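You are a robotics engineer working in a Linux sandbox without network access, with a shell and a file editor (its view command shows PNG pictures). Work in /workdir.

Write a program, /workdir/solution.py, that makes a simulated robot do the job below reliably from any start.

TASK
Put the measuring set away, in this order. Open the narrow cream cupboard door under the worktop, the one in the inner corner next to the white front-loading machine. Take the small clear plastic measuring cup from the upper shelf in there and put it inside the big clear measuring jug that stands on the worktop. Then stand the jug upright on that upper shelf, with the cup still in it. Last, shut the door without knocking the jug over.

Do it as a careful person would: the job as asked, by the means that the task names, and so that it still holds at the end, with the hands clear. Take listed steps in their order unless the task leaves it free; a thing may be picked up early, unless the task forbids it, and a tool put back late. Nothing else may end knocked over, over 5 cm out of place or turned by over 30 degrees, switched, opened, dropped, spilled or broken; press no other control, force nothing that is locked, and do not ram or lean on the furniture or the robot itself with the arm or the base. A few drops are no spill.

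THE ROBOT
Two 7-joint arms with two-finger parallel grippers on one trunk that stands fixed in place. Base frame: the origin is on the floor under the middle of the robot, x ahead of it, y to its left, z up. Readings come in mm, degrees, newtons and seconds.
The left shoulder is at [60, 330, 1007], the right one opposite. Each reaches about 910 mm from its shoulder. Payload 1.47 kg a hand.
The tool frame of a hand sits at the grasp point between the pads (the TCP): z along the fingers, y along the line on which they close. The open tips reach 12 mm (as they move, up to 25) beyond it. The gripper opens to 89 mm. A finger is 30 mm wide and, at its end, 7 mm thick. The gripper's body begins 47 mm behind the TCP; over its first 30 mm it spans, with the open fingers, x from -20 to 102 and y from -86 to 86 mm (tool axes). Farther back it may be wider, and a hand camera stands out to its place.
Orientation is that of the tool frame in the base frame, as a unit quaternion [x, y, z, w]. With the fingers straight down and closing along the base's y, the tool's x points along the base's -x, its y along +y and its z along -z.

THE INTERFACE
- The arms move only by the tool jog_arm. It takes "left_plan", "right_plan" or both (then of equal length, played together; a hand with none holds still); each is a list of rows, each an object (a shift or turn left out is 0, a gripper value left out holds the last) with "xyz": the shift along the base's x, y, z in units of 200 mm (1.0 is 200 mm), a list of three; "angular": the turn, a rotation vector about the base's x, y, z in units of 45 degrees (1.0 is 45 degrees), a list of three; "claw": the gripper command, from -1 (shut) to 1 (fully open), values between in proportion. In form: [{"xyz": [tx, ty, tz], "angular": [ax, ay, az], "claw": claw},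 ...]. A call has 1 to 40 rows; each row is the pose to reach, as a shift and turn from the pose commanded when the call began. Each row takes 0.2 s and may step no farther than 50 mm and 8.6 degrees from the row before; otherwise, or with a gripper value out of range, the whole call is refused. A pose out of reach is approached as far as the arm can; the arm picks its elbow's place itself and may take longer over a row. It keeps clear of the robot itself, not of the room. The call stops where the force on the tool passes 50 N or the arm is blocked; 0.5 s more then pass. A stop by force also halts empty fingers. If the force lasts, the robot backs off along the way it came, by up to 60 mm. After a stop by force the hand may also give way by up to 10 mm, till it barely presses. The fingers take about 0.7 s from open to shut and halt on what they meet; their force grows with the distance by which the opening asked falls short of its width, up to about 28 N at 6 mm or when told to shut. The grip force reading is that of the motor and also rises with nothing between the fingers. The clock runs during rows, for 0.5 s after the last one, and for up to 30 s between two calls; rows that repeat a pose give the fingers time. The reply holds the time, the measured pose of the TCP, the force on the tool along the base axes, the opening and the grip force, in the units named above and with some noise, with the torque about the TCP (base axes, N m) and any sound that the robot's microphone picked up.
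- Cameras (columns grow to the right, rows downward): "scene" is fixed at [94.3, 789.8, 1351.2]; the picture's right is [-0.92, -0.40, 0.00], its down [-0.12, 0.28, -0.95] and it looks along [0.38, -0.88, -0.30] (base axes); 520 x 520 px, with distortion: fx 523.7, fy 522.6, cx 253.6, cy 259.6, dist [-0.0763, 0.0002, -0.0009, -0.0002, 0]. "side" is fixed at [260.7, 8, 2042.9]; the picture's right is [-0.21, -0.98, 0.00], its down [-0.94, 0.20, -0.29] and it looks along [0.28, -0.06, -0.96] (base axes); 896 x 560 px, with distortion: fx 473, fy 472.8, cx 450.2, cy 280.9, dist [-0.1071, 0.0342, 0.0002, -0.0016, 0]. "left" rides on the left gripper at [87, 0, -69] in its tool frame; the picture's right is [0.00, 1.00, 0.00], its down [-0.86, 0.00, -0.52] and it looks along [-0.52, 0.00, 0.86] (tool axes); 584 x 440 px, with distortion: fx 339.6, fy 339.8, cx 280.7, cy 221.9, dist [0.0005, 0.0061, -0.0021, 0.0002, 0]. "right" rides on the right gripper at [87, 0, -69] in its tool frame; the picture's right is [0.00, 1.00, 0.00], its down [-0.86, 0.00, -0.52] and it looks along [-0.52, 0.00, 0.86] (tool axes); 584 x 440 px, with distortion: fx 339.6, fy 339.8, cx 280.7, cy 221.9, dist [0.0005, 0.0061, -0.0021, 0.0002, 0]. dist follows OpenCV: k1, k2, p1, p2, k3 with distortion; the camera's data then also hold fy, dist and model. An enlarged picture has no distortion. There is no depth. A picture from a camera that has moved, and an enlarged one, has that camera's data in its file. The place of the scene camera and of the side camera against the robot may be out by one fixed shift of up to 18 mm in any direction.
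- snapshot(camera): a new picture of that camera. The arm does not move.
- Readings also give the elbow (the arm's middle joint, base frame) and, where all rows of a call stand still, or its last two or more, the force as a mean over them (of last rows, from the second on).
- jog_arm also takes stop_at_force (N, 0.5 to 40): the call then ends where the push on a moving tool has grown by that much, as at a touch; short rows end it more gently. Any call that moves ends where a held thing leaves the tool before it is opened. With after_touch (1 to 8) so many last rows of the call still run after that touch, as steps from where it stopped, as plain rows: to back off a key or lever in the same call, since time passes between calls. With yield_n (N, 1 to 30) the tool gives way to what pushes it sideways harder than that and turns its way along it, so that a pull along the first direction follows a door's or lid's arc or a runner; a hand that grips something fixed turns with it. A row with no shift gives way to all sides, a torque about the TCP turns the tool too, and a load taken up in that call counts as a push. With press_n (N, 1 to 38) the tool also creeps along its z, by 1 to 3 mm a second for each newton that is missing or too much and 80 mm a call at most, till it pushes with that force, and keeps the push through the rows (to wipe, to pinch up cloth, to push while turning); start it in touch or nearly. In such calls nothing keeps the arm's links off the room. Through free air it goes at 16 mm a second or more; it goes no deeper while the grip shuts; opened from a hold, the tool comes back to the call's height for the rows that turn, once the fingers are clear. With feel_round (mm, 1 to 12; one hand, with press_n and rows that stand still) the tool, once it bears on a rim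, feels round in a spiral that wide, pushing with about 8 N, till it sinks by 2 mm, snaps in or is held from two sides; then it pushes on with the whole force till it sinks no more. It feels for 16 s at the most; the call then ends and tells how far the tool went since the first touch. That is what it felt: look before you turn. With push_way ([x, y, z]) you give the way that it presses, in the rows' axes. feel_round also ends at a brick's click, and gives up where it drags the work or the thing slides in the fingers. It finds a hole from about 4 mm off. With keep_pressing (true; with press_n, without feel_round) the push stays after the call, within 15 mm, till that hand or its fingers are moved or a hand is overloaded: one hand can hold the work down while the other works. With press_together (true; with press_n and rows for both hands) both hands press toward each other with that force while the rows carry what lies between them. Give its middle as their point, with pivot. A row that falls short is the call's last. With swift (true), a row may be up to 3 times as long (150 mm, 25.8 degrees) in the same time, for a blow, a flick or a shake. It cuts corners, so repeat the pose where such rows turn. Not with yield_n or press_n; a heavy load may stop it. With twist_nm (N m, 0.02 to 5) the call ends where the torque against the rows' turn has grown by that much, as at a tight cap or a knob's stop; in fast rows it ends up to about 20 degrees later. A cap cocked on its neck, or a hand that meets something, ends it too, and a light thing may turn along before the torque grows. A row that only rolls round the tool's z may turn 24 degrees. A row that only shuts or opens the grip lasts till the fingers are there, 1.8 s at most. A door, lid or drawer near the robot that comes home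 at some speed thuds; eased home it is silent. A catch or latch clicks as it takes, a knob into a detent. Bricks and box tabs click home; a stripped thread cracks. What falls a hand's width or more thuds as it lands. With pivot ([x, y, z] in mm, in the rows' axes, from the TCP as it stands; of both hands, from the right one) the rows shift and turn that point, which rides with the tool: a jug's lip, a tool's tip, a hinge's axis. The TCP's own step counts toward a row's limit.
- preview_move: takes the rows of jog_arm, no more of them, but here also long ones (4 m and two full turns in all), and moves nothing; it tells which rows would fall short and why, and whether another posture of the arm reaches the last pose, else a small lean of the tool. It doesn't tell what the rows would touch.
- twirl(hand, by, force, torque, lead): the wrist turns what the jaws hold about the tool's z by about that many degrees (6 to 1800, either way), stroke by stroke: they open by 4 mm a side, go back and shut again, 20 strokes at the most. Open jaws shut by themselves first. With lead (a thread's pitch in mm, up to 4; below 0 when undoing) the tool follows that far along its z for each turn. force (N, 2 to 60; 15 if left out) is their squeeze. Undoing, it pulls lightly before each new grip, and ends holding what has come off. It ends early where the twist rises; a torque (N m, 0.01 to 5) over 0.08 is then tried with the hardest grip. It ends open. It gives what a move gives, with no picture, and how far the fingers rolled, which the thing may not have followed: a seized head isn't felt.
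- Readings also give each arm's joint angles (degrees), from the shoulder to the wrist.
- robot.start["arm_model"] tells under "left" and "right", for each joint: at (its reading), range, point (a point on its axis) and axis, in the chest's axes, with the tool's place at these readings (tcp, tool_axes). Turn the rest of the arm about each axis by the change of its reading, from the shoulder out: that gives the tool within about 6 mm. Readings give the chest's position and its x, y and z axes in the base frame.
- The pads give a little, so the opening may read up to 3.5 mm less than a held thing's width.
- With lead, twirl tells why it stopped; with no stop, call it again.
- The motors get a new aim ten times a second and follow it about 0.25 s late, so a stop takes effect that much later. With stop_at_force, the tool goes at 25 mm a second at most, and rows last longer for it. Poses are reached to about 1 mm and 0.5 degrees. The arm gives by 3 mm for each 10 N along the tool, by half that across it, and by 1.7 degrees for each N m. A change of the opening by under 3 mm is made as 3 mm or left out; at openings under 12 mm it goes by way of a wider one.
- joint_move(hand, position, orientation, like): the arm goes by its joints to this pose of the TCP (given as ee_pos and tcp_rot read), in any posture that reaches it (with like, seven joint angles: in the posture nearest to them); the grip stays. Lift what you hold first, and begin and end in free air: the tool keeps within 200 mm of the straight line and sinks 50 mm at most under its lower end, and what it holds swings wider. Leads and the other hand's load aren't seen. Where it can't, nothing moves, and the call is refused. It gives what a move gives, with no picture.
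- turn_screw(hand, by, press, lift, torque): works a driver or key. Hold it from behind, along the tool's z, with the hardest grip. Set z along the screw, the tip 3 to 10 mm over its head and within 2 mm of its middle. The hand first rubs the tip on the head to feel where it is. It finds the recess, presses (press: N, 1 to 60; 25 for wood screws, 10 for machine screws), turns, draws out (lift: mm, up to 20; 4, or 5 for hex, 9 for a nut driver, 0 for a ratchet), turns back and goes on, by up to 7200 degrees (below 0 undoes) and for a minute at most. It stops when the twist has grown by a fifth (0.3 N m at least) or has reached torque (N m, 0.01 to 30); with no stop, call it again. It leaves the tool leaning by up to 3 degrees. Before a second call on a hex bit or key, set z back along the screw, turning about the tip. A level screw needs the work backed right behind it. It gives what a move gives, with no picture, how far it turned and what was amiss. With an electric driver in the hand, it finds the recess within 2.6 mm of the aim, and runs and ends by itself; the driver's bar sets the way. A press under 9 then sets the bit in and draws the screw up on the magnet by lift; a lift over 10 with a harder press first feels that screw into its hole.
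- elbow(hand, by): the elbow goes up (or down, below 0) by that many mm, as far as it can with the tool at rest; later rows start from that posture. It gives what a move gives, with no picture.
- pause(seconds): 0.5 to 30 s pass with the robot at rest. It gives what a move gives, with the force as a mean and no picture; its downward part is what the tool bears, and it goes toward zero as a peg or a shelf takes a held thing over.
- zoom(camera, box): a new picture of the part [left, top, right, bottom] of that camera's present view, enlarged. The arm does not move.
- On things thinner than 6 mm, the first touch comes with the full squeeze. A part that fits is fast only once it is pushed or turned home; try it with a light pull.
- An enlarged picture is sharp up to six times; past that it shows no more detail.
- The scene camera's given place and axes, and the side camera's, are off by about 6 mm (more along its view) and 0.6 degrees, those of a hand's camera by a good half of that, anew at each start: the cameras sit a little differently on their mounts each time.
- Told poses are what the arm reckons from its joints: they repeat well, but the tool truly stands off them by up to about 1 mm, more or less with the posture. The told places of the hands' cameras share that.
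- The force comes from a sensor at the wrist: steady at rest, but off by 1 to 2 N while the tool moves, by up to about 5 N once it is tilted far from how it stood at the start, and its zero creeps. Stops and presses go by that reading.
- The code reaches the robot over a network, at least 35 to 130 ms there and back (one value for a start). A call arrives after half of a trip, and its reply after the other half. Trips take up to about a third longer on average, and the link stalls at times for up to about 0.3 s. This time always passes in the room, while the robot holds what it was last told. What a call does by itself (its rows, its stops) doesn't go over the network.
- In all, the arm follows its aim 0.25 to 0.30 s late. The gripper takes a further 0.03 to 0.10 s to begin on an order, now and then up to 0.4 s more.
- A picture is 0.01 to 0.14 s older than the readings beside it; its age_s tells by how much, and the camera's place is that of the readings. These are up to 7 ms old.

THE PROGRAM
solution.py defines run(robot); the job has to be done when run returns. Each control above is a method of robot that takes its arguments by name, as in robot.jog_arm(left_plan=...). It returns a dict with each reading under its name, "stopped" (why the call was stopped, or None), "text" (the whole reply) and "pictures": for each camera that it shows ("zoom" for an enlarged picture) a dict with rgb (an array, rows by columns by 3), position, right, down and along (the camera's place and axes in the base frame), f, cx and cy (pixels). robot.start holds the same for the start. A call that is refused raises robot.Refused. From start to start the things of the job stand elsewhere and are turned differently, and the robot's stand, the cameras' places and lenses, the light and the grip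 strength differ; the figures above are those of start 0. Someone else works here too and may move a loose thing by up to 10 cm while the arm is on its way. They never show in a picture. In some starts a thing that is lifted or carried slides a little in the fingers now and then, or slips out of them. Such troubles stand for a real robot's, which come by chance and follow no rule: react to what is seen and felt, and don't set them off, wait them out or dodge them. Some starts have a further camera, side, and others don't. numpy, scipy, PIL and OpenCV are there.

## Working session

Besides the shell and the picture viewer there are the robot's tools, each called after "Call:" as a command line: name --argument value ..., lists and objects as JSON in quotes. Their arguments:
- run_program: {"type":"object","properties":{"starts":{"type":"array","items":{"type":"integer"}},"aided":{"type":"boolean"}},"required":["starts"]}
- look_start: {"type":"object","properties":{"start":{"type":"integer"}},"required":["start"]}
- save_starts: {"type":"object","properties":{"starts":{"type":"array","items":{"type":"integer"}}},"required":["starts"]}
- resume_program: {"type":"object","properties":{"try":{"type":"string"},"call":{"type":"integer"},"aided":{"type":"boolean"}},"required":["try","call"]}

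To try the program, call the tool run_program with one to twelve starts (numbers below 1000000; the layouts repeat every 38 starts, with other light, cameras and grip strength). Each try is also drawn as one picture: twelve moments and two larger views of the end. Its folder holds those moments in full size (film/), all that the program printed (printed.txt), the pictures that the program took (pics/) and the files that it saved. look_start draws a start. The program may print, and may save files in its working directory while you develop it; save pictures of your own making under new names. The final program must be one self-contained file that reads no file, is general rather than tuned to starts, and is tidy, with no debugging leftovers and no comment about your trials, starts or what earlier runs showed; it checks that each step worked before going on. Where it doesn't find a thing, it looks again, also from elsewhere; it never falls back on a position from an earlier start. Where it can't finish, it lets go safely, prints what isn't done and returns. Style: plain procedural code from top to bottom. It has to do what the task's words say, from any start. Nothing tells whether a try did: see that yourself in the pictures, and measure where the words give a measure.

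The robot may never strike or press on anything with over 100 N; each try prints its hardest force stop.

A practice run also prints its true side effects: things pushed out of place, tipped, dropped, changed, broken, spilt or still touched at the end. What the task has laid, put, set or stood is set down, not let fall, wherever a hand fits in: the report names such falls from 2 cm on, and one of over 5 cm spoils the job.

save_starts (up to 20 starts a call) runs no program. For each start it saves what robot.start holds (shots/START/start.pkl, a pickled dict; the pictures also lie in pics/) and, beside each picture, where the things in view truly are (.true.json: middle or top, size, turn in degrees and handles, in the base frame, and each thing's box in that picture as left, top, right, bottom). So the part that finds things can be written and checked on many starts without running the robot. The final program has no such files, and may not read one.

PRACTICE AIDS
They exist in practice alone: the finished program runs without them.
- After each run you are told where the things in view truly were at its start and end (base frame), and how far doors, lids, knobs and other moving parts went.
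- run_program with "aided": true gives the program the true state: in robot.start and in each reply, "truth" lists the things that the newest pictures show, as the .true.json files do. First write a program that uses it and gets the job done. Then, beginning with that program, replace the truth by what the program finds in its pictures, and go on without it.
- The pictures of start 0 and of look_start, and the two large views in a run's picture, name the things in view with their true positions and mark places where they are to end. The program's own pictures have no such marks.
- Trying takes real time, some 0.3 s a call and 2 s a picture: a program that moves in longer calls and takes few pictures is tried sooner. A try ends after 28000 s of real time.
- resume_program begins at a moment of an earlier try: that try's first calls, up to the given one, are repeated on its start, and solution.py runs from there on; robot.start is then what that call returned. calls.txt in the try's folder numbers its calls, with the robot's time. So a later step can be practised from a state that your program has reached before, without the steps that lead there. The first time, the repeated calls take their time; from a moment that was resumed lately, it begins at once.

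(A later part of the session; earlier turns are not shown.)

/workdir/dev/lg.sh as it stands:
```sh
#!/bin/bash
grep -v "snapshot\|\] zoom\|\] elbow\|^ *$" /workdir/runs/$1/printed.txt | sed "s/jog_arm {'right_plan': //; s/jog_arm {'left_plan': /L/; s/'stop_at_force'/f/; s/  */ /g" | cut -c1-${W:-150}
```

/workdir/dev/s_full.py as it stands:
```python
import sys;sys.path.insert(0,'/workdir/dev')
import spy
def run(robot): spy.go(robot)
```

View /workdir/runs/042_start128/film.png

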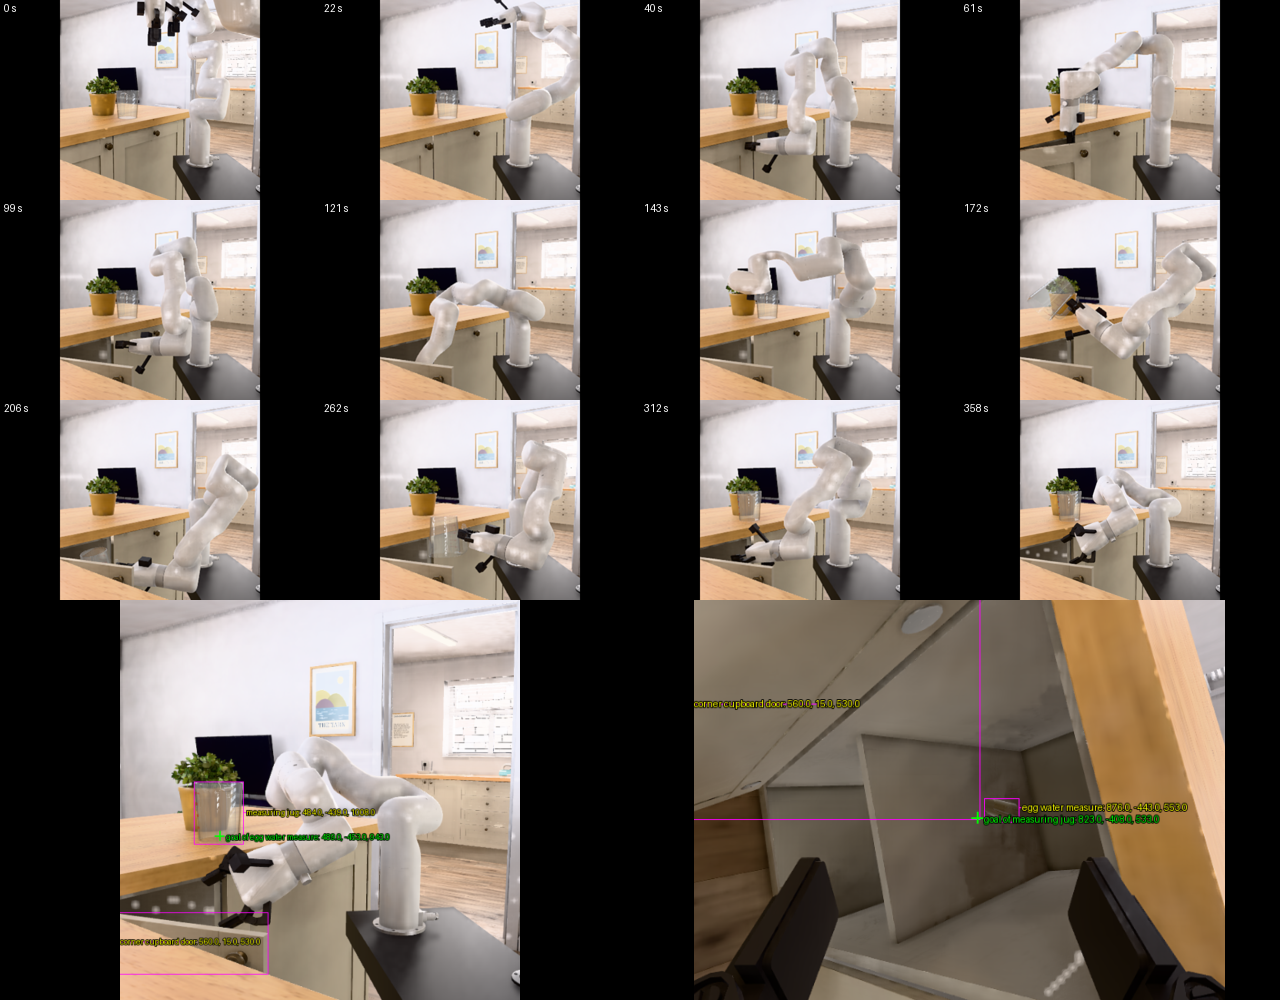

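```bash
cd /workdir/runs; for s in 128 131 133; do echo $s; ls 042_start$s/pics | grep png | tr '\n' ' '; echo; done; awk '{printf "%s:%s:%s ",$1,$2,substr($4,1,3)}' 042_start128/calls.txt; cat ../dev/src/40_see.py ../dev/src/45_find.py
```

```text
128
000_left.png 000_right.png 000_scene.png 000_side.png 008_right.png 009_right.png 010_zoom.png 019_right.png 043_right.png 044_zoom.png 056_right.png 057_zoom.png 073_right.png 078_right.png 080_right.png 084_right.png 086_right.png 089_right.png 091_right.png 095_right.png 098_right.png 100_right.png 104_right.png 107_right.png 109_right.png 112_right.png 115_right.png 118_right.png 121_right.png 127_right.png 130_right.png 133_right.png 136_right.png 139_right.png 142_right.png 150_right.png 156_right.png 157_zoom.png 161_right.png 162_zoom.png 164_right.png 165_zoom.png 170_right.png 171_right.png 172_zoom.png 177_right.png 178_zoom.png 184_right.png 185_zoom.png 192_right.png 193_zoom.png 
131
000_left.png 000_right.png 000_scene.png 000_side.png 006_right.png 007_right.png 008_zoom.png 014_right.png 036_right.png 037_zoom.png 043_right.png 044_zoom.png 057_right.png 064_right.png 065_right.png 066_zoom.png 074_right.png 075_zoom.png 086_right.png 092_right.png 093_right.png 094_zoom.png 102_right.png 103_zoom.png 112_right.png 118_right.png 119_right.png 120_zoom.png 126_right.png 127_zoom.png 138_right.png 142_right.png 144_right.png 151_right.png 152_right.png 153_zoom.png 158_right.png 159_zoom.png 168_right.png 174_right.png 175_right.png 176_zoom.png 184_right.png 185_zoom.png 192_right.png 197_right.png 198_right.png 199_zoom.png 205_right.png 206_zoom.png 217_right.png 223_right.png 224_right.png 225_zoom.png 232_right.png 233_zoom.png 241_right.png 246_right.png 247_right.png 248_zoom.png 253_right.png 254_zoom.png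 262_right.png 268_right.png 269_right.png 270_zoom.png 275_right.png 276_zoom.png 285_right.png 292_right.png 293_right.png 294_zoom.png 300_right.png 301_zoom.png 308_right.png 316_right.png 317_right.png 318_zoom.png 324_right.png 325_zoom.png 336_right.png 340_right.png 342_right.png 344_right.png 348_right.png 350_right.png 352_right.png 355_right.png 358_right.png 360_right.png 362_right.png 366_right.png 372_right.png 375_right.png 377_right.png 380_right.png 382_right.png 384_right.png 386_right.png 391_right.png 393_right.png 395_right.png 398_right.png 404_right.png 409_right.png 410_zoom.png 458_right.png 459_zoom.png 478_right.png 479_zoom.png 490_right.png 491_zoom.png 497_right.png 500_right.png 505_right.png 506_zoom.png 
133
000_left.png 000_right.png 000_scene.png 000_side.png 005_right.png 006_right.png 007_zoom.png 011_right.png 034_right.png 035_zoom.png 
1:4.1:jog 2:9.0:jog 3:10.1:elb 4:16.1:jog 5:17.3:elb 6:17.4:sna 7:17.5:sna 8:18.5:zoo 9:22.1:jog 10:23.3:jog 11:28.9:jog 12:33.3:jog 13:34.4:elb 14:34.5:sna 15:36.3:jog 16:38.0:jog 17:39.7:jog 18:43.1:jog 19:44.1:jog 20:45.5:jog 21:48.0:jog 22:49.9:jog 23:54.3:jog 24:55.4:elb 25:59.0:jog 26:61.1:jog 27:66.1:jog 28:68.1:jog 29:70.4:jog 30:77.2:jog 31:78.1:elb 32:78.2:sna 33:78.8:zoo 34:98.8:jog 35:99.8:elb 36:104.6:jog 37:105.8:elb 38:107.6:jog 39:108.6:elb 40:112.6:jog 41:113.6:elb 42:113.7:sna 43:114.2:zoo 44:121.3:jog 45:124.7:jog 46:128.5:jog 47:129.4:elb 48:130.9:jog 49:133.9:jog 50:135.3:elb 51:138.7:jog 52:139.9:elb 53:142.3:jog 54:143.2:jog 55:143.2:sna 56:145.0:jog 57:149.9:jog 58:151.1:jog 59:151.2:sna 60:154.4:jog 61:154.5:sna 62:158.1:jog 63:163.1:jog 64:163.2:sna 65:170.2:jog 66:170.3:sna 67:172.3:jog 68:172.5:sna 69:173.7:jog 70:173.8:sna 71:174.8:jog 72:179.2:elb 73:181.2:jog 74:181.3:sna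 75:183.5:jog 76:183.6:sna 77:184.8:jog 78:184.9:sna 79:185.9:jog 80:190.1:elb 81:192.7:jog 82:192.8:sna 83:195.0:jog 84:195.0:sna 85:196.2:jog 86:196.3:sna 87:197.3:jog 88:202.8:jog 89:202.9:sna 90:205.7:jog 91:205.8:sna 92:208.0:elb 93:210.2:jog 94:210.3:sna 95:212.3:elb 96:214.7:jog 97:214.8:sna 98:230.3:jog 99:234.2:jog 100:245.6:jog 101:245.6:sna 102:249.7:jog 103:253.9:jog 104:253.9:sna 105:256.0:elb 106:257.6:jog 107:257.7:sna 108:262.2:jog 109:262.3:sna 110:264.4:elb 111:267.2:jog 112:267.3:sna 113:269.6:elb 114:275.6:jog 115:275.7:sna 116:278.1:elb 117:279.1:elb 118:280.1:jog 119:284.3:jog 120:285.4:jog 121:287.2:jog 122:287.3:sna 123:290.6:jog 124:291.9:jog 125:295.9:jog 126:296.9:elb 127:297.0:sna 128:297.5:zoo 129:300.4:jog 130:303.0:jog 131:304.1:elb 132:304.3:sna 133:304.8:zoo 134:308.4:jog 135:308.5:sna 136:309.1:zoo 137:311.6:jog 138:315.2:jog 139:319.6:jog 140:319.7:sna 141:319.8:sna 142:320.3:zoo 143:322.9:jog 144:329.8:jog 145:330.9:elb 146:331.0:sna 147:331.5:zoo 148:333.7:jog 149:336.8:jog 150:337.8:elb 151:343.2:jog 152:344.2:elb 153:344.4:sna 154:344.8:zoo 155:348.7:jog 156:349.8:elb 157:350.7:elb 158:355.9:jog 159:357.3:elb 160:357.4:sna 161:358.0:zoo # ---------------------------------------------------------------- pictures

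def as_view(job, side, picture):
    """A hand's picture without distortion, with its lens matrix and the camera's pose in the room."""
    lens = np.array([[picture["f"], 0, picture["cx"]], [0, picture.get("fy", picture["f"]), picture["cy"]], [0, 0, 1]])
    rgb = np.ascontiguousarray(picture["rgb"])
    if picture.get("dist") is not None:
        maps = cv2.initUndistortRectifyMap(lens, np.array(picture["dist"]), None, lens, rgb.shape[1::-1], cv2.CV_32FC1)
        rgb = cv2.remap(rgb, *maps, cv2.INTER_CUBIC, borderMode=cv2.BORDER_REPLICATE)
    pose = tool_pose(job, side) @ job["cameras"][side]
    axes = Rotation.from_matrix(np.transpose([picture[k] for k in ("right", "down", "along")]))
    pose[:3, :3] = job["base"][:3, :3] @ axes.as_matrix()
    return {"rgb": rgb, "lens": lens, "pose": pose, "unhidden": np.ones(rgb.shape[:2], np.uint8)}


def project(view, points):
    """Pixels of points of the room; those behind the camera land far outside."""
    seen = (np.asarray(points, float) - view["pose"][:3, 3]) @ view["pose"][:3, :3] @ view["lens"].T
    return np.where(seen[..., 2:] > 5, seen[..., :2] / np.maximum(seen[..., 2:], 5), -1e4)


def hand_view(job, side, picture):
    """The view of a hand's camera, in which the fingers are marked as hiding things."""
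    view, tool, gap = as_view(job, side, picture), tool_pose(job, side), gap_of(job, side)
    for sign in (1, -1):
        for sections in zip(FINGER_SECTIONS, FINGER_SECTIONS[1:]):
            corners = [(x, sign * (gap / 2 + y), tip_reach(gap) - back)
                       for back, *ys in sections for y in ys for x in (-15, 15)]
            pixels = project(view, apply(tool, np.array(corners))).astype(np.int32)
            cv2.fillConvexPoly(view["unhidden"], cv2.convexHull(pixels), 0)
    view["unhidden"] = cv2.erode(view["unhidden"], np.ones((9, 9)))
    return view


def snapshot(job, side):
    return hand_view(job, side, job["robot"].snapshot(camera=side)["pictures"][side])


def zoom_on(job, side, view, centre, radius):
    """An enlarged picture of a ball of the room in the hand's present view; None if it can't be enlarged."""
    middle, size = project(view, centre), np.array(view["rgb"].shape[1::-1])
    part = radius * view["lens"][0, 0] / ((centre - view["pose"][:3, 3]) @ view["pose"][:3, 2]) / size[1]
    if (middle < 0).any() or (middle > size).any() or part > 0.33:
        return None
    half = size * max(part, 1 / 12)
    middle = np.clip(middle, half, size - half)
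    box = np.concatenate([middle - half, middle + half]).round().astype(int).tolist()
    return hand_view(job, side, job["robot"].zoom(camera=side, box=box)["pictures"]["zoom"])


def look_task(job, dice, target, distances, yaws, pitches, rolls=(-180, 180)):
    """Point the hand's camera at the target; the middles of the ranges are liked best."""
    distance, yaw, pitch, roll, aside, over = spread(dice, distances, yaws, pitches, rolls, (-8, 8), (0, 8))
    camera = (shift(*target) @ aim(yaw, pitch, roll + 90) @ shift(z=-distance) @ spin("y", aside) @ spin("x", -over))
    return make_task(camera @ np.linalg.inv(CAMERA), WIDE_OPEN, liking=-20 * ((dice[:, :3] - 0.5) ** 2).sum(1))


def sample(image, pixels):
    """The image's values at these pixels, zero outside of it."""
    flat = np.reshape(pixels, (-1, 2)).astype(np.float32)
    padded = np.resize(flat, (len(flat) // 1000 + 1, 1000, 2))
    values = cv2.remap(image, padded, None, cv2.INTER_LINEAR).reshape(-1, *image.shape[2:])
    return values[:len(flat)].reshape(*np.shape(pixels)[:-1], *image.shape[2:])


# ---------------------------------------------------------------- fitting shapes to pictures

def edges_of(lines):
    """Short edges along the inner ones of lines that lie side by side on a surface, where it bends or ends.

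    Each has its two ends and the normals of the two faces that meet in it; a repeated line is a border.
    """
    lines = np.array(np.broadcast_arrays(*lines), float)
    a, b = lines[1:-1, :-1], lines[1:-1, 1:]
    faces = np.array([np.cross(b - a, beside[:, :-1] - a) for beside in (lines[:-2], lines[2:])])
    faces /= np.linalg.norm(faces, axis=-1, keepdims=True) + 1e-9
    return np.stack([a, b, *faces], 2)[np.linalg.norm(faces.sum(0), axis=-1) > 0.05].astype(np.float32)


def dotted(corners, step):
    corners = np.array(corners, float)
    return np.vstack([np.linspace(a, b, 1 + int(np.linalg.norm(b - a) / step), endpoint=False)
                      for a, b in zip(corners, corners[1:])] + [corners[-1]])


def tube_edges(rings):
    """The edges of a surface through the rings, closed at the first one."""
    return np.vstack([edges_of([rings[0].mean(0), *rings, rings[-1]]),
                      edges_of([rings[:, -2], *rings.swapaxes(0, 1)])])


def shape_of(name, close_by=False):
    """The edges of the cup or the jug; from close by, the jug also shows its floor and both faces of its wall."""
    around = np.linspace(0, 360, 33)
    radii, heights = dotted(PROFILES[name], 20 if name == "jug" else 12).T[:, :, None]
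    if name == "cup":
        return tube_edges((spin("z", around) @ shift(radii, 0, heights))[..., :3, 3])
    radii = radii + JUG_SPOUT * (heights / JUG_HEIGHT) ** 6 * np.exp(-((around - 180) / 18) ** 2)
    outer, inner = ((spin("z", around) @ shift(radii + more, 0, heights))[..., :3, 3] for more in (close_by, -3.5))
    x, z, wide, thick = dotted(HANDLE[::-1], 16).T[:, :, None]
    oval = np.linspace(0, 2 * np.pi, 11)
    sections = shift(x, 0, z) @ spin("y", heading_of([np.gradient(z, axis=0), np.gradient(x, axis=0)]))
    edges = [tube_edges(outer), tube_edges((sections @ shift(thick * np.cos(oval), wide * np.sin(oval)))[..., :3, 3])]
    if close_by:
        floor = (spin("z", around) @ shift(47.5, 0, JUG_FLOOR - 1))[:, :3, 3]
        edges += [edges_of([inner[:, -2], *inner.swapaxes(0, 1)]), edges_of([floor.mean(0), floor, floor])]
    return np.vstack(edges)


def edge_maps(view, tint):
    """At several blurs, for each pixel: the slope of the tint, the lie of any edge, and whether it is unhidden."""
    logs = np.log(cv2.GaussianBlur(view["rgb"].astype(np.float32), (0, 0), 1.1) + 10)
    channels = logs @ np.array([tint, GREYER, (0.2, 0.3, 0.2)], np.float32).T
    slopes = cv2.Sobel(channels, -1, 1, 0) + 1j * cv2.Sobel(channels, -1, 0, 1)
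    slopes /= 2.5 * np.median(np.abs(slopes), (0, 1)) + 1e-3
    rising, lie = slopes[..., 0], (slopes[..., 1:] ** 2).sum(-1)
    rising, lie = (part / (1 + cv2.dilate(np.abs(part), np.ones((5, 5)))) for part in (rising, lie))
    maps = np.dstack([rising.real, rising.imag, lie.real, lie.imag, view["unhidden"]]) * view["unhidden"][..., None]
    return [cv2.GaussianBlur(maps.astype(np.float32), (0, 0), blur) for blur in BLURS]


def agreement(view, maps, edges, poses):
    """For each pose of a shape, how many pixels of its outline agree with the picture, are in sight, and there are."""
    in_camera = (np.linalg.inv(view["pose"]) @ poses).astype(np.float32)
    eyes = np.linalg.inv(in_camera)[:, :3, 3]
    solid = sum(np.sign(eyes @ edges[:, face].T - (edges[:, 0] * edges[:, face]).sum(1)) for face in (2, 3))
    which, edge = np.nonzero(solid)
    to_pixels = view["lens"].astype(np.float32) @ in_camera[:, :3]
    ends = [((to_pixels[:, :, :3] @ edges[:, end].T)[which, :, edge] + to_pixels[which, :, 3]).T for end in (0, 1)]
    ahead = np.minimum(ends[0][2], ends[1][2]) > 40
    a, b = (np.where(ahead, (x + 1j * y) / np.maximum(depth, 40), -9) for x, y, depth in ends)
    length, middle = np.abs(b - a) + 1e-6, (a + b) / 2
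    inward = -1j * (b - a) / length * np.sign(solid[which, edge])
    seen = sample(maps, np.transpose([middle.real, middle.imag]).clip(-9, 9999)).T * length
    agreed = ((seen[0] - 1j * seen[1]) * inward + (seen[2] - 1j * seen[3]) * inward ** 2).real
    return np.array([np.bincount(which, part, len(poses)) for part in (agreed, seen[4], length)])


def varied_best(dice, merit, count, radius):
    """The best of the dice; one counts for less with every better one near it."""
    order = np.argsort(-merit)[:800]
    crowd = np.tril(spatial.distance.cdist(dice[order], dice[order]) < radius).sum(1)
    return order[np.argsort(-merit[order] * crowd ** -0.3, kind="stable")[:count]]


def best_fit(job, views, tint, edges, poses_of, ranges):
    """Search the ranges, their middles most, for the numbers whose pose lays a shape best on the pictures.

    Gives that pose, how well its outline agrees with the pictures, and what share of it is in sight.
    """
    random, maps = job["random"], [edge_maps(view, tint) for view in views]
    dice = 0.5 + random.uniform(-0.5, 0.5, (8000, 1, len(ranges))) * random.uniform(0, 5, (8000, 1, 1)).clip(0, 1)
    for level, blur in enumerate(BLURS):
        for _ in range(8):
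            poses = poses_of(*spread(dice.reshape(-1, len(ranges)), *ranges))[:, 0]
            agreed, in_sight, whole = sum(agreement(view, its[level], edges, poses) for view, its in zip(views, maps))
            likely = 1 + 0.15 * np.exp(-35 * ((dice - 0.5) ** 2).sum(2))
            merit = likely * (agreed / (in_sight + 30) ** 0.25 / (whole + 30) ** 0.25).reshape(likely.shape)
            best = dice[np.arange(len(dice)), merit.argmax(1)]
            best = best[varied_best(best, merit.max(1), 96 >> level, blur / 50)]
            best[-1] = 0.5
            size = len(best), 8 << level
            steps = random.normal(size=(*size, len(ranges))) * blur * 10 ** random.uniform(-3.2, -1.4, (*size, 1))
            steps += random.uniform(-0.6, 0.6, steps.shape) * (random.random(steps.shape) < 0.06)
            steps += (random.choice(best, size) - best[:, None]) * random.uniform(-2, 0.6, (*size, 1)).clip(0)
            steps[:, 0] = 0
            dice = 1 - np.abs(1 - np.abs(best[:, None] + steps))
    best = np.argmax(merit)
    return poses[best], agreed[best] / (in_sight[best] + 30), in_sight[best] / whole[best]
```

```bash
cd /workdir/dev; cp s_full.py ../solution.py; cat mont.py fs.py; python3 - <<'E'
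import cv2,numpy as np
def mont(run,names,out,cols=4,S=.75):
    ims=[]
    for n in names:
        im=cv2.resize(cv2.imread(f'/workdir/runs/{run}/pics/{n}.png'),(int(584*S),int(440*S)),interpolation=cv2.INTER_AREA);cv2.putText(im,n,(5,20),0,.6,(0,255,255),2);ims.append(im)
    ims+=[ims[0]*0]*(-len(ims)%cols);cv2.imwrite(out,np.vstack([np.hstack(ims[i:i+cols]) for i in range(0,len(ims),cols)]))
mont('042_start131','036_right 037_zoom 044_zoom 065_right 093_right 119_right 152_right 175_right 404_right 409_right 410_zoom 458_right 459_zoom 478_right 497_right 505_right'.split(),'m1.png')
E
awk '{printf "%s:%d:%s ",$1,$2,substr($4,1,1)}' ../runs/042_start131/calls.txt | cut -c2700-
```

```text
import sys, cv2, numpy as np
def mont(files,out,cols,w,labels=None):
    ims=[]
    for i,f in enumerate(files):
        im=cv2.imread(f) if isinstance(f,str) else f
        h=int(im.shape[0]*w/im.shape[1])
        im=cv2.resize(im,(w,h),interpolation=cv2.INTER_AREA)
        if labels: cv2.putText(im,str(labels[i]),(5,18),0,0.6,(0,255,255),2)
        ims.append(im)
    H=max(i.shape[0] for i in ims)
    ims=[np.pad(i,((0,H-i.shape[0]),(0,0),(0,0))) for i in ims]
    while len(ims)%cols: ims.append(np.zeros_like(ims[0]))
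    cv2.imwrite(out,np.vstack([np.hstack(ims[i:i+cols]) for i in range(0,len(ims),cols)]))
if __name__=='__main__':
    mont(sys.argv[4:],sys.argv[1],int(sys.argv[2]),int(sys.argv[3]),[f[-28:] for f in sys.argv[4:]])
"""fs.py RUN n n n: tile the overlays"""
import sys,cv2,show
ims=[cv2.imread(f'/workdir/runs/{sys.argv[1]}/f{int(n):03d}.jpg') for n in sys.argv[2:]]
show.tile(ims,3 if len(ims)>4 else 2,'/workdir/dev/m1.png',.9)
85:684:e 286:688:j 287:689:e 288:692:j 289:694:j 290:695:j 291:695:s 292:697:j 293:702:j 294:703:j 295:703:s 296:706:j 297:706:s 298:713:j 299:713:s 300:715:e 301:719:j 302:719:s 303:721:j 304:721:s 305:722:j 306:722:s 307:723:j 308:728:j 309:728:s 310:730:e 311:733:j 312:733:s 313:734:j 314:735:s 315:736:j 316:736:s 317:737:j 318:741:j 319:743:j 320:743:s 321:745:e 322:755:j 323:760:j 324:769:j 325:769:s 326:771:j 327:775:j 328:775:s 329:778:j 330:778:s 331:780:e 332:783:j 333:783:s 334:787:j 335:787:s 336:788:j 337:788:s 338:790:j 339:790:s 340:791:j 341:794:e 342:801:j 343:801:s 344:803:j 345:803:s 346:804:j 347:804:s 348:806:j 349:810:j 350:810:s 351:812:e 352:813:j 353:817:j 354:818:j 355:820:j 356:820:s 357:823:j 358:824:j 359:828:j 360:829:e 361:830:s 362:830:z 363:835:j 364:841:j 365:845:j 366:846:e 367:850:j 368:852:j 369:853:e 370:856:j 371:859:j 372:861:e 373:861:e 374:864:j 375:865:e 376:867:j 377:868:e 378:871:j 379:872:e 380:873:e 381:875:j 382:876:e 383:879:j 384:880:e 385:883:j 386:884:e 387:886:j 388:887:e 389:888:e 390:890:j 391:892:j 392:893:e 393:896:j 394:897:e 395:898:j 396:899:e 397:902:j 398:904:j 399:905:e 400:908:j 401:909:e 402:912:j 403:913:e 404:914:j 405:915:e 406:916:e 407:919:j 408:919:s 409:919:z 410:921:j 411:925:j 412:927:j 413:929:j 414:932:j 415:933:j 416:937:j 417:938:e 418:941:j 419:942:e 420:948:j 421:949:e 422:951:j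 423:952:j 424:956:j 425:957:j 426:959:j 427:959:s 428:960:z 429:962:j 430:965:j 431:966:j 432:969:j 433:970:e 434:975:j 435:976:e 436:977:e 437:980:j 438:981:j 439:981:s 440:981:z 441:982:j 442:986:j 443:987:j 444:989:j 445:989:s 446:995:j 447:997:j 448:997:s 449:1001:j 450:1007:j 451:1008:j 452:1010:j 453:1010:s 454:1011:z 
```

View /workdir/dev/m1.png

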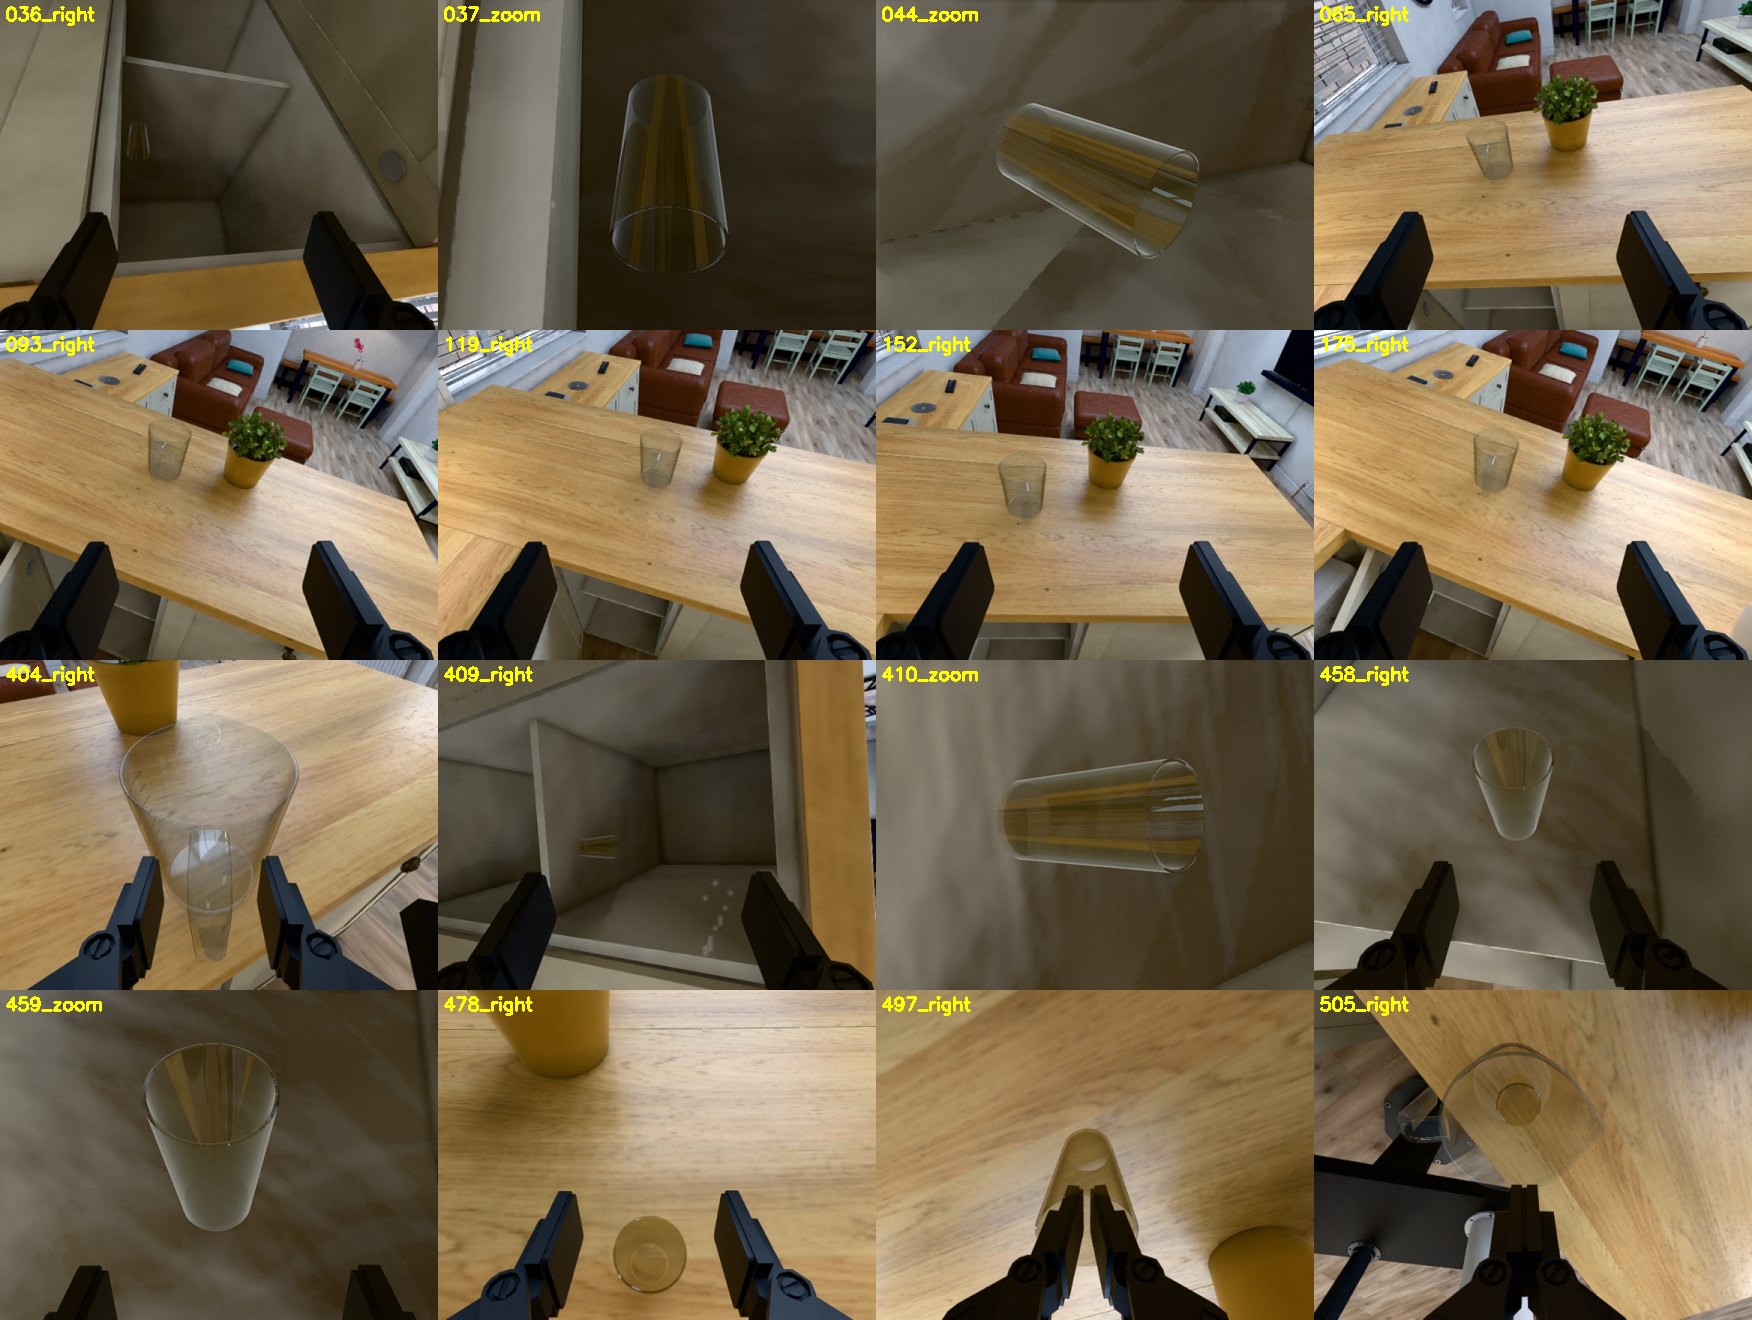

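Call:
run_program --starts '[128,133,131]' --aided true

```text
start 128: the program ran to its end; ended at 459 s after 204 calls; force stops 0; side effects: none; picture: runs/043_start128/film.png
truly, at the start (base frame, mm): corner cupboard door middle [604.0, -190.0, 530.0], turned to 0.0 degrees (shut 0.0, open 72.0); measuring jug middle [403.0, -495.0, 1008.0], turned 74.0 degrees
truly, at the end (base frame, mm): corner cupboard door middle [604.0, -190.0, 530.0], turned to -0.0 degrees (shut 0.0, open 72.0); egg water measure middle [764.0, -354.0, 575.0], turned 78.0 degrees; measuring jug middle [752.0, -340.0, 605.0], turned 132.0 degrees
truly, parts that move: corner cupboard door turns from 0 (shut) to 72 (open) degrees: 0 at the start, 0 to 70.4 on the way, -0 at the end; tumble dryer programme dial turns from 0 (shut) to 300 (open) degrees: -0 at the start, -0 to -0 on the way, -0 at the end; tumble dryer power button slides from 0 (shut) to 2 (open) mm: -0 at the start, -0 to -0 on the way, -0 at the end; tumble dryer start button slides from 0 (shut) to 2 (open) mm: -0 at the start, -0 to -0 on the way, -0 at the end; tumble dryer door turns from 0 (shut) to 100 (open) degrees: 0 at the start, 0 to 0 on the way, 0 at the end; dishwasher door turns from 0 (shut) to 88 (open) degrees: -0 at the start, -0 to -0 on the way, -0 at the end

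start 133: the program ran to its end; ended at 402 s after 175 calls; force stops 0; side effects: measuring jug tipped; picture: runs/043_start133/film.png
truly, at the start (base frame, mm): corner cupboard door middle [710.0, -84.0, 530.0], turned to 0.0 degrees (shut 0.0, open 72.0); measuring jug middle [523.0, -353.0, 1008.0], turned 120.0 degrees
truly, at the end (base frame, mm): corner cupboard door middle [666.0, 120.0, 530.0], turned to 69.6 degrees (shut 0.0, open 72.0); measuring jug middle [409.0, -387.0, 998.0], turned 127.0 degrees
truly, parts that move: corner cupboard door turns from 0 (shut) to 72 (open) degrees: 0 at the start, 0 to 69.6 on the way, 69.6 at the end; tumble dryer start button slides from 0 (shut) to 2 (open) mm: -0 at the start, -0 to -0 on the way, -0 at the end; tumble dryer power button slides from 0 (shut) to 2 (open) mm: -0 at the start, -0 to -0 on the way, -0 at the end; tumble dryer programme dial turns from 0 (shut) to 300 (open) degrees: -0 at the start, -0 to -0 on the way, -0 at the end; tumble dryer door turns from 0 (shut) to 100 (open) degrees: 0 at the start, 0 to 0 on the way, 0 at the end; washing machine start button slides from 0 (shut) to 2 (open) mm: -0 at the start, -0 to -0 on the way, -0 at the end; dishwasher door turns from 0 (shut) to 88 (open) degrees: -0 at the start, -0 to -0 on the way, -0 at the end

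start 131: the program ran to its end; ended at 523 s after 245 calls; force stops 0; side effects: none; picture: runs/043_start131/film.png
truly, at the start (base frame, mm): corner cupboard door middle [604.0, -120.0, 530.0], turned to 0.0 degrees (shut 0.0, open 72.0); measuring jug middle [807.0, -357.0, 1008.0], turned 139.0 degrees
truly, at the end (base frame, mm): corner cupboard door middle [604.0, -120.0, 530.0], turned to -0.0 degrees (shut 0.0, open 72.0); egg water measure middle [771.0, -267.0, 575.0], turned -84.0 degrees; measuring jug middle [753.0, -253.0, 605.0], turned 139.0 degrees; top corner cupboard shelf top [823.0, -337.0, 533.0], turned -135.0 degrees
truly, parts that move: corner cupboard door turns from 0 (shut) to 72 (open) degrees: 0 at the start, 0 to 69.7 on the way, -0 at the end; tumble dryer programme dial turns from 0 (shut) to 300 (open) degrees: -0 at the start, -0 to -0 on the way, -0 at the end; tumble dryer power button slides from 0 (shut) to 2 (open) mm: -0 at the start, -0 to -0 on the way, -0 at the end; tumble dryer start button slides from 0 (shut) to 2 (open) mm: -0 at the start, -0 to -0 on the way, -0 at the end; dishwasher door turns from 0 (shut) to 88 (open) degrees: -0 at the start, -0 to -0 on the way, -0 at the end; tumble dryer door turns from 0 (shut) to 100 (open) degrees: 0 at the start, 0 to 0 on the way, 0 at the end
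```

```bash
cd /workdir/dev; cp main.py ../solution.py; python3 digest.py 043
```

```text
043_start128 Sj OPEN Sc pj COV a Sc pc a NEST pc SHELF pj SHUT real 983 clock 459.1
      G[68]m10 e8 q0.47 | G[71]m2 e10 q0.46 | G[73]m0 e10 q0.44
043_start131 Sj OPEN Sc pj COV a Sc pc a NEST pc SHELF pj SHUT real 1136 clock 523.2
      [5]jug@936 e[3 4] dy5 q0.34 s1.00 tt0 | [56]jug@936 e[13 -2] dy161 q0.52 s0.73 tt0 | G[60]m16 e3 q0.46 | G[67]m0 e4 q0.31 UNSURE | G[86]m12 e6 q0.49 | G[105]m0 e13 q0.31 | G[115]m7 e13 q0.54 | [150]cup@936 e[ 0 -3] dy0 q0.55 s1.00 tt0 | [189]jug@936 e[ 9 -5] dy0 q0.75 s0.52 tt0 | G[195]m22 e14 q0.6 | G[202]m3 e14 q0.61 | G[205]m10 e4 q0.69 | G[213]m12 e4 q0.63
043_start133 Sj OPEN Sc !draw_cup_near pj COV a !draw_cup_near pj COV a LOST !set_aside Sj Sj Sj Sj Sj Sj Sj !nest_cup real 861 clock 401.4
      G[69]m37 e2 q0.64 | [112]jug@936 e[-1 -1] dy-1 q0.39 s0.86 tt0 | G[114]m109 e9 q0.61 | G[120]m1 e9 q0.6 | G[121]m1 e9 q0.58 | G[124]m0 e53 q0.22 UNSURE | G[133]m0 e53 q0.27 | [139] jo.. STOP stopped in row 30 (right hand): the held thing left the tool; the commanded pose is now the measured one | [149]jug@936 e[183 249] dy145 q0.28 s1.00 tt86 | [150]jug@936 e[175 256] dy125 q0.26 s1.00 tt86 | [153]jug@936 e[196 267] dy136 q0.23 s0.91 tt86 | [154]jug@936 e[193 268] dy133 q0.2 s0.95 tt86 | [156]jug@936 e[-24  24] dy112 q0.29 s0.92 tt86 | [157]jug@936 e[-24  23] dy113 q0.28 s0.94 tt86 | [161]jug@533 e[215 371] dy145 q0.25 s1.00 tt86 | [162]jug@533 e[215 369] dy154 q0.27 s1.00 tt86 | [165]jug@936 e[184 251] dy143 q0.27 s1.00 tt86 | [166]jug@936 e[185 249] dy142 q0.2 s1.00 tt86 | [171]jug@533 e[193 358] dy153 q0.31 s1.00 tt86 | [172]jug@533 e[194 364] dy154 q0.25 s1.00 tt86 | [174]jug@936 e[555 179] dy-164 q0.29 s0.79 tt86 | [175]jug@936 e[547 226] dy-145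 q0.26 s0.98 tt86 | Not done..Not done: put the cup into the jug; stand the jug on the shelf; shut the door
```

```bash
cd /workdir/dev; cat > pm.py <<'E'
"""pm.py RUN names...: montage of the program's pictures"""
import cv2,numpy as np,sys,glob
def mont(run,names,cols=4,S=.7):
    ims=[]
    for n in names:
        f=glob.glob(f'/workdir/runs/{run}/pics/{int(n):03d}_*.png')[0]
        im=cv2.resize(cv2.imread(f),(int(584*S),int(440*S)),interpolation=cv2.INTER_AREA);cv2.putText(im,n,(5,20),0,.6,(0,255,255),2);ims.append(im)
    ims+=[ims[0]*0]*(-len(ims)%cols);cv2.imwrite('m1.png',np.vstack([np.hstack(ims[i:i+cols]) for i in range(0,len(ims),cols)]))
mont(sys.argv[1],sys.argv[2:])
E
python3 pm.py 042_start131 57 66 86 112 138 142 144 168; cat ../runs/042_start131/pics/057_right.json | head -c 700; ./lg.sh 043_start131 | grep "FIT\|GRASP" | head -22; cat data.py | head -40
```

```text
{"position": [641.9, -240.5, 1191.8], "right": [-0.6479, -0.7618, -0.002], "down": [-0.5009, 0.428, -0.7523], "along": [0.5739, -0.4864, -0.6589], "f": 339.6, "cx": 280.7, "cy": 221.9, "fy": 339.8, "dist": [0.0005, 0.0061, -0.0021, 0.0002, 0], "model": "radial", "age_s": 0.114} FIT[0] fit_room [733.2 16.3 0. ] yaw -45 tilt 0 q 1.15 share 0.62 
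 FIT[5] fit_standing jug [ 333.7 -207. 936. ] yaw -172 tilt 0 q 0.34 share 1.00 | true [ 330.9 -211.4] z 936.0 yaw -177 tilt 0
 FIT[6] fit_standing jug [ 332.3 -215. 936. ] yaw -177 tilt 0 q 0.51 share 1.00 | true [ 330.9 -211.4] z 936.0 yaw -177 tilt 0
 FIT[11] refine_room [-3.6 -3.7 0. ] yaw 0 tilt 0 q 1.05 share 0.81 
 FIT[28] fit_standing cup [ 221.2 -309.9 533. ] yaw 0 tilt 0 q 0.31 share 1.00 | true [ 223. -315.9] z 533.0 tilt 0
 FIT[29] fit_standing cup [ 218.3 -314.4 533. ] yaw 0 tilt 0 q 0.34 share 1.00 | true [ 223. -315.9] z 533.0 tilt 0
 FIT[39] fit_standing cup [ 230.5 -318.7 533. ] yaw 0 tilt 0 q 0.38 share 1.00 | true [ 223. -315.9] z 533.0 tilt 0
 FIT[40] fit_standing cup [ 228.1 -319.2 533. ] yaw 0 tilt 0 q 0.38 share 1.00 | true [ 223. -315.9] z 533.0 tilt 0
 FIT[52] fit_standing jug [ 335.3 -209.6 936. ] yaw -177 tilt 0 q 0.48 share 1.00 | true [ 334.5 -207.7] z 936.0 yaw -177 tilt 0
 FIT[56] fit_standing jug [ 347.2 -209.3 936. ] yaw -16 tilt 0 q 0.52 share 0.73 | true [ 334.5 -207.7] z 936.0 yaw -177 tilt 0
 FIT[58] fit_grasp [-47.8 -0.2 115.6] yaw 179 tilt 99 q 0.49 share 0.75 
 GRASP[58] moved 3 error 4 sure True true pads [94.73 1.37 64.36] pitch 10
 FIT[60] fit_grasp [-60.73 -0.06 108.63] yaw 175 tilt 92 q 0.44 share 0.82 
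 FIT[65] fit_grasp [-60.98 -0.14 108.52] yaw 173 tilt 92 q 0.46 share 0.82 
 GRASP[60] moved 16 error 3 sure True true pads [94.33 0.92 64.84] pitch 3
 FIT[67] fit_grasp [-70.72 -0.51 103.95] yaw 3 tilt 89 q 0.34 share 0.76 
 FIT[72] fit_grasp [-71.63 -3.51 112.9 ] yaw 92 tilt 90 q 0.31 share 0.80 
 GRASP[67] moved 0 error 4 sure False true pads [94.24 -0.75 64.07] pitch 3
 FIT[75] fit_grasp [-62.95 -4.04 102.46] yaw 22 tilt 85 q 0.54 share 0.82 
 FIT[80] fit_grasp [-60.74 0.14 108.63] yaw -179 tilt 92 q 0.45 share 0.82 
 GRASP[75] moved 1 error 3 sure True true pads [94.13 -0.14 64.21] pitch 3
 FIT[83] fit_grasp [-59.53 0.24 105.07] yaw 178 tilt 90 q 0.60 share 0.84 
from sim import *
import glob,cv2,mont
def views(name,runs='*'):
    for f in sorted(glob.glob(f'/workdir/runs/{runs}/v*_{name}.pkl')):
        v=pickle.load(open(f,'rb'));v['file']=f;yield v
def true_jug(v): return true_things(v['layout'],v['truth'])['jug']
def true_cup(v):
    c=v['truth']['egg water measure'];return np.linalg.inv(room_of(v['layout']))@M.shift(*c['centre'][:2],c['foot_top_z'][0])
def plane(v,X,a,b,ra,rb,fix,res=0.3,g=10):
    A=np.arange(ra[0],ra[1],res);B=np.arange(rb[1],rb[0],-res);P=np.full((len(B),len(A),3),float(fix));P[...,a]=A[None];P[...,b]=B[:,None]
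    im=M.sample(v['rgb'],M.project(v,P@X[:3,:3].T+X[:3,3]))[:,:,::-1].copy();o=im.copy()
    for k in range(-1000,1000,g):
        x=int((k-ra[0])/res);y=int((rb[1]-k)/res);c=(255,0,0) if k%(5*g)==0 else (255,255,0)
        cv2.line(o,(x,0),(x,9999),c,1);cv2.line(o,(0,y),(9999,y),c,1)
    im=cv2.addWeighted(im,.85,o,.15,0)
    for k in range(-1000,1000,5*g):
        cv2.putText(im,str(k),(int((k-ra[0])/res),12),0,.45,(0,0,255),1);cv2.putText(im,str(k),(0,int((rb[1]-k)/res)),0,.45,(0,0,255),1)
    return im
def draw(v,edges,X,col=(0,0,255),im=None,k=1):
    if im is None:
        im=v['rgb'][:,:,::-1].copy()
        if 'unhidden' in v: im[cv2.morphologyEx(v['unhidden'],cv2.MORPH_GRADIENT,np.ones((2,2)))>0]=(255,0,0)
        im=cv2.resize(im,None,fx=k,fy=k,interpolation=cv2.INTER_CUBIC)
    eye=(np.linalg.inv(X)@v['pose'])[:3,3];s=sum(np.sign(((eye-edges[:,0])*edges[:,f]).sum(1)) for f in (2,3))
    for a,b in M.project(v,M.apply(X,edges[s!=0,:2])):
        if min(a.min(),b.min())>-5000: cv2.line(im,tuple((((a+.5)*k-.5)*16).astype(int)),tuple((((b+.5)*k-.5)*16).astype(int)),col,1,cv2.LINE_AA,4)
    return im
import re,os
MO=pickle.load(open('/workdir/dev/mounts.pkl','rb'))
def cal(v):
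    if 'unhidden' in v: return v
    s=int(re.search(r'start(\d+)',v['file']).group(1));job={'base':np.linalg.inv(v['room']),'reading':v['reading'],'mounts':MO[s]}
    h=min(M.SIDES,key=lambda h:np.linalg.norm((M.tool_pose(job,h)@M.CAMERA-v['pose'])[:3,3]));P=v['room']@v['pose'];K=v['lens']
    pic={'rgb':v['rgb'],'f':K[0,0],'fy':K[1,1],'cx':K[0,2],'cy':K[1,2],'position':P[:3,3],'right':P[:3,0],'down':P[:3,1],'along':P[:3,2]}
    return {**v,**M.hand_view(job,h,pic),'tool':M.tool_pose(job,h),'gap':M.gap_of(job,h),'tag':v['file'].split('runs/')[1].replace('_start','s').replace('.pkl','')}
J={'random':np.random.default_rng(0)}
np.set_printoptions(precision=2,suppress=True,linewidth=200)
def stats(R):
    R=np.array(R);print('n',len(R));print('med',np.median(R,0));print('std',R.std(0));print('min',R.min(0));print('max',R.max(0))
def label(im,t):
```

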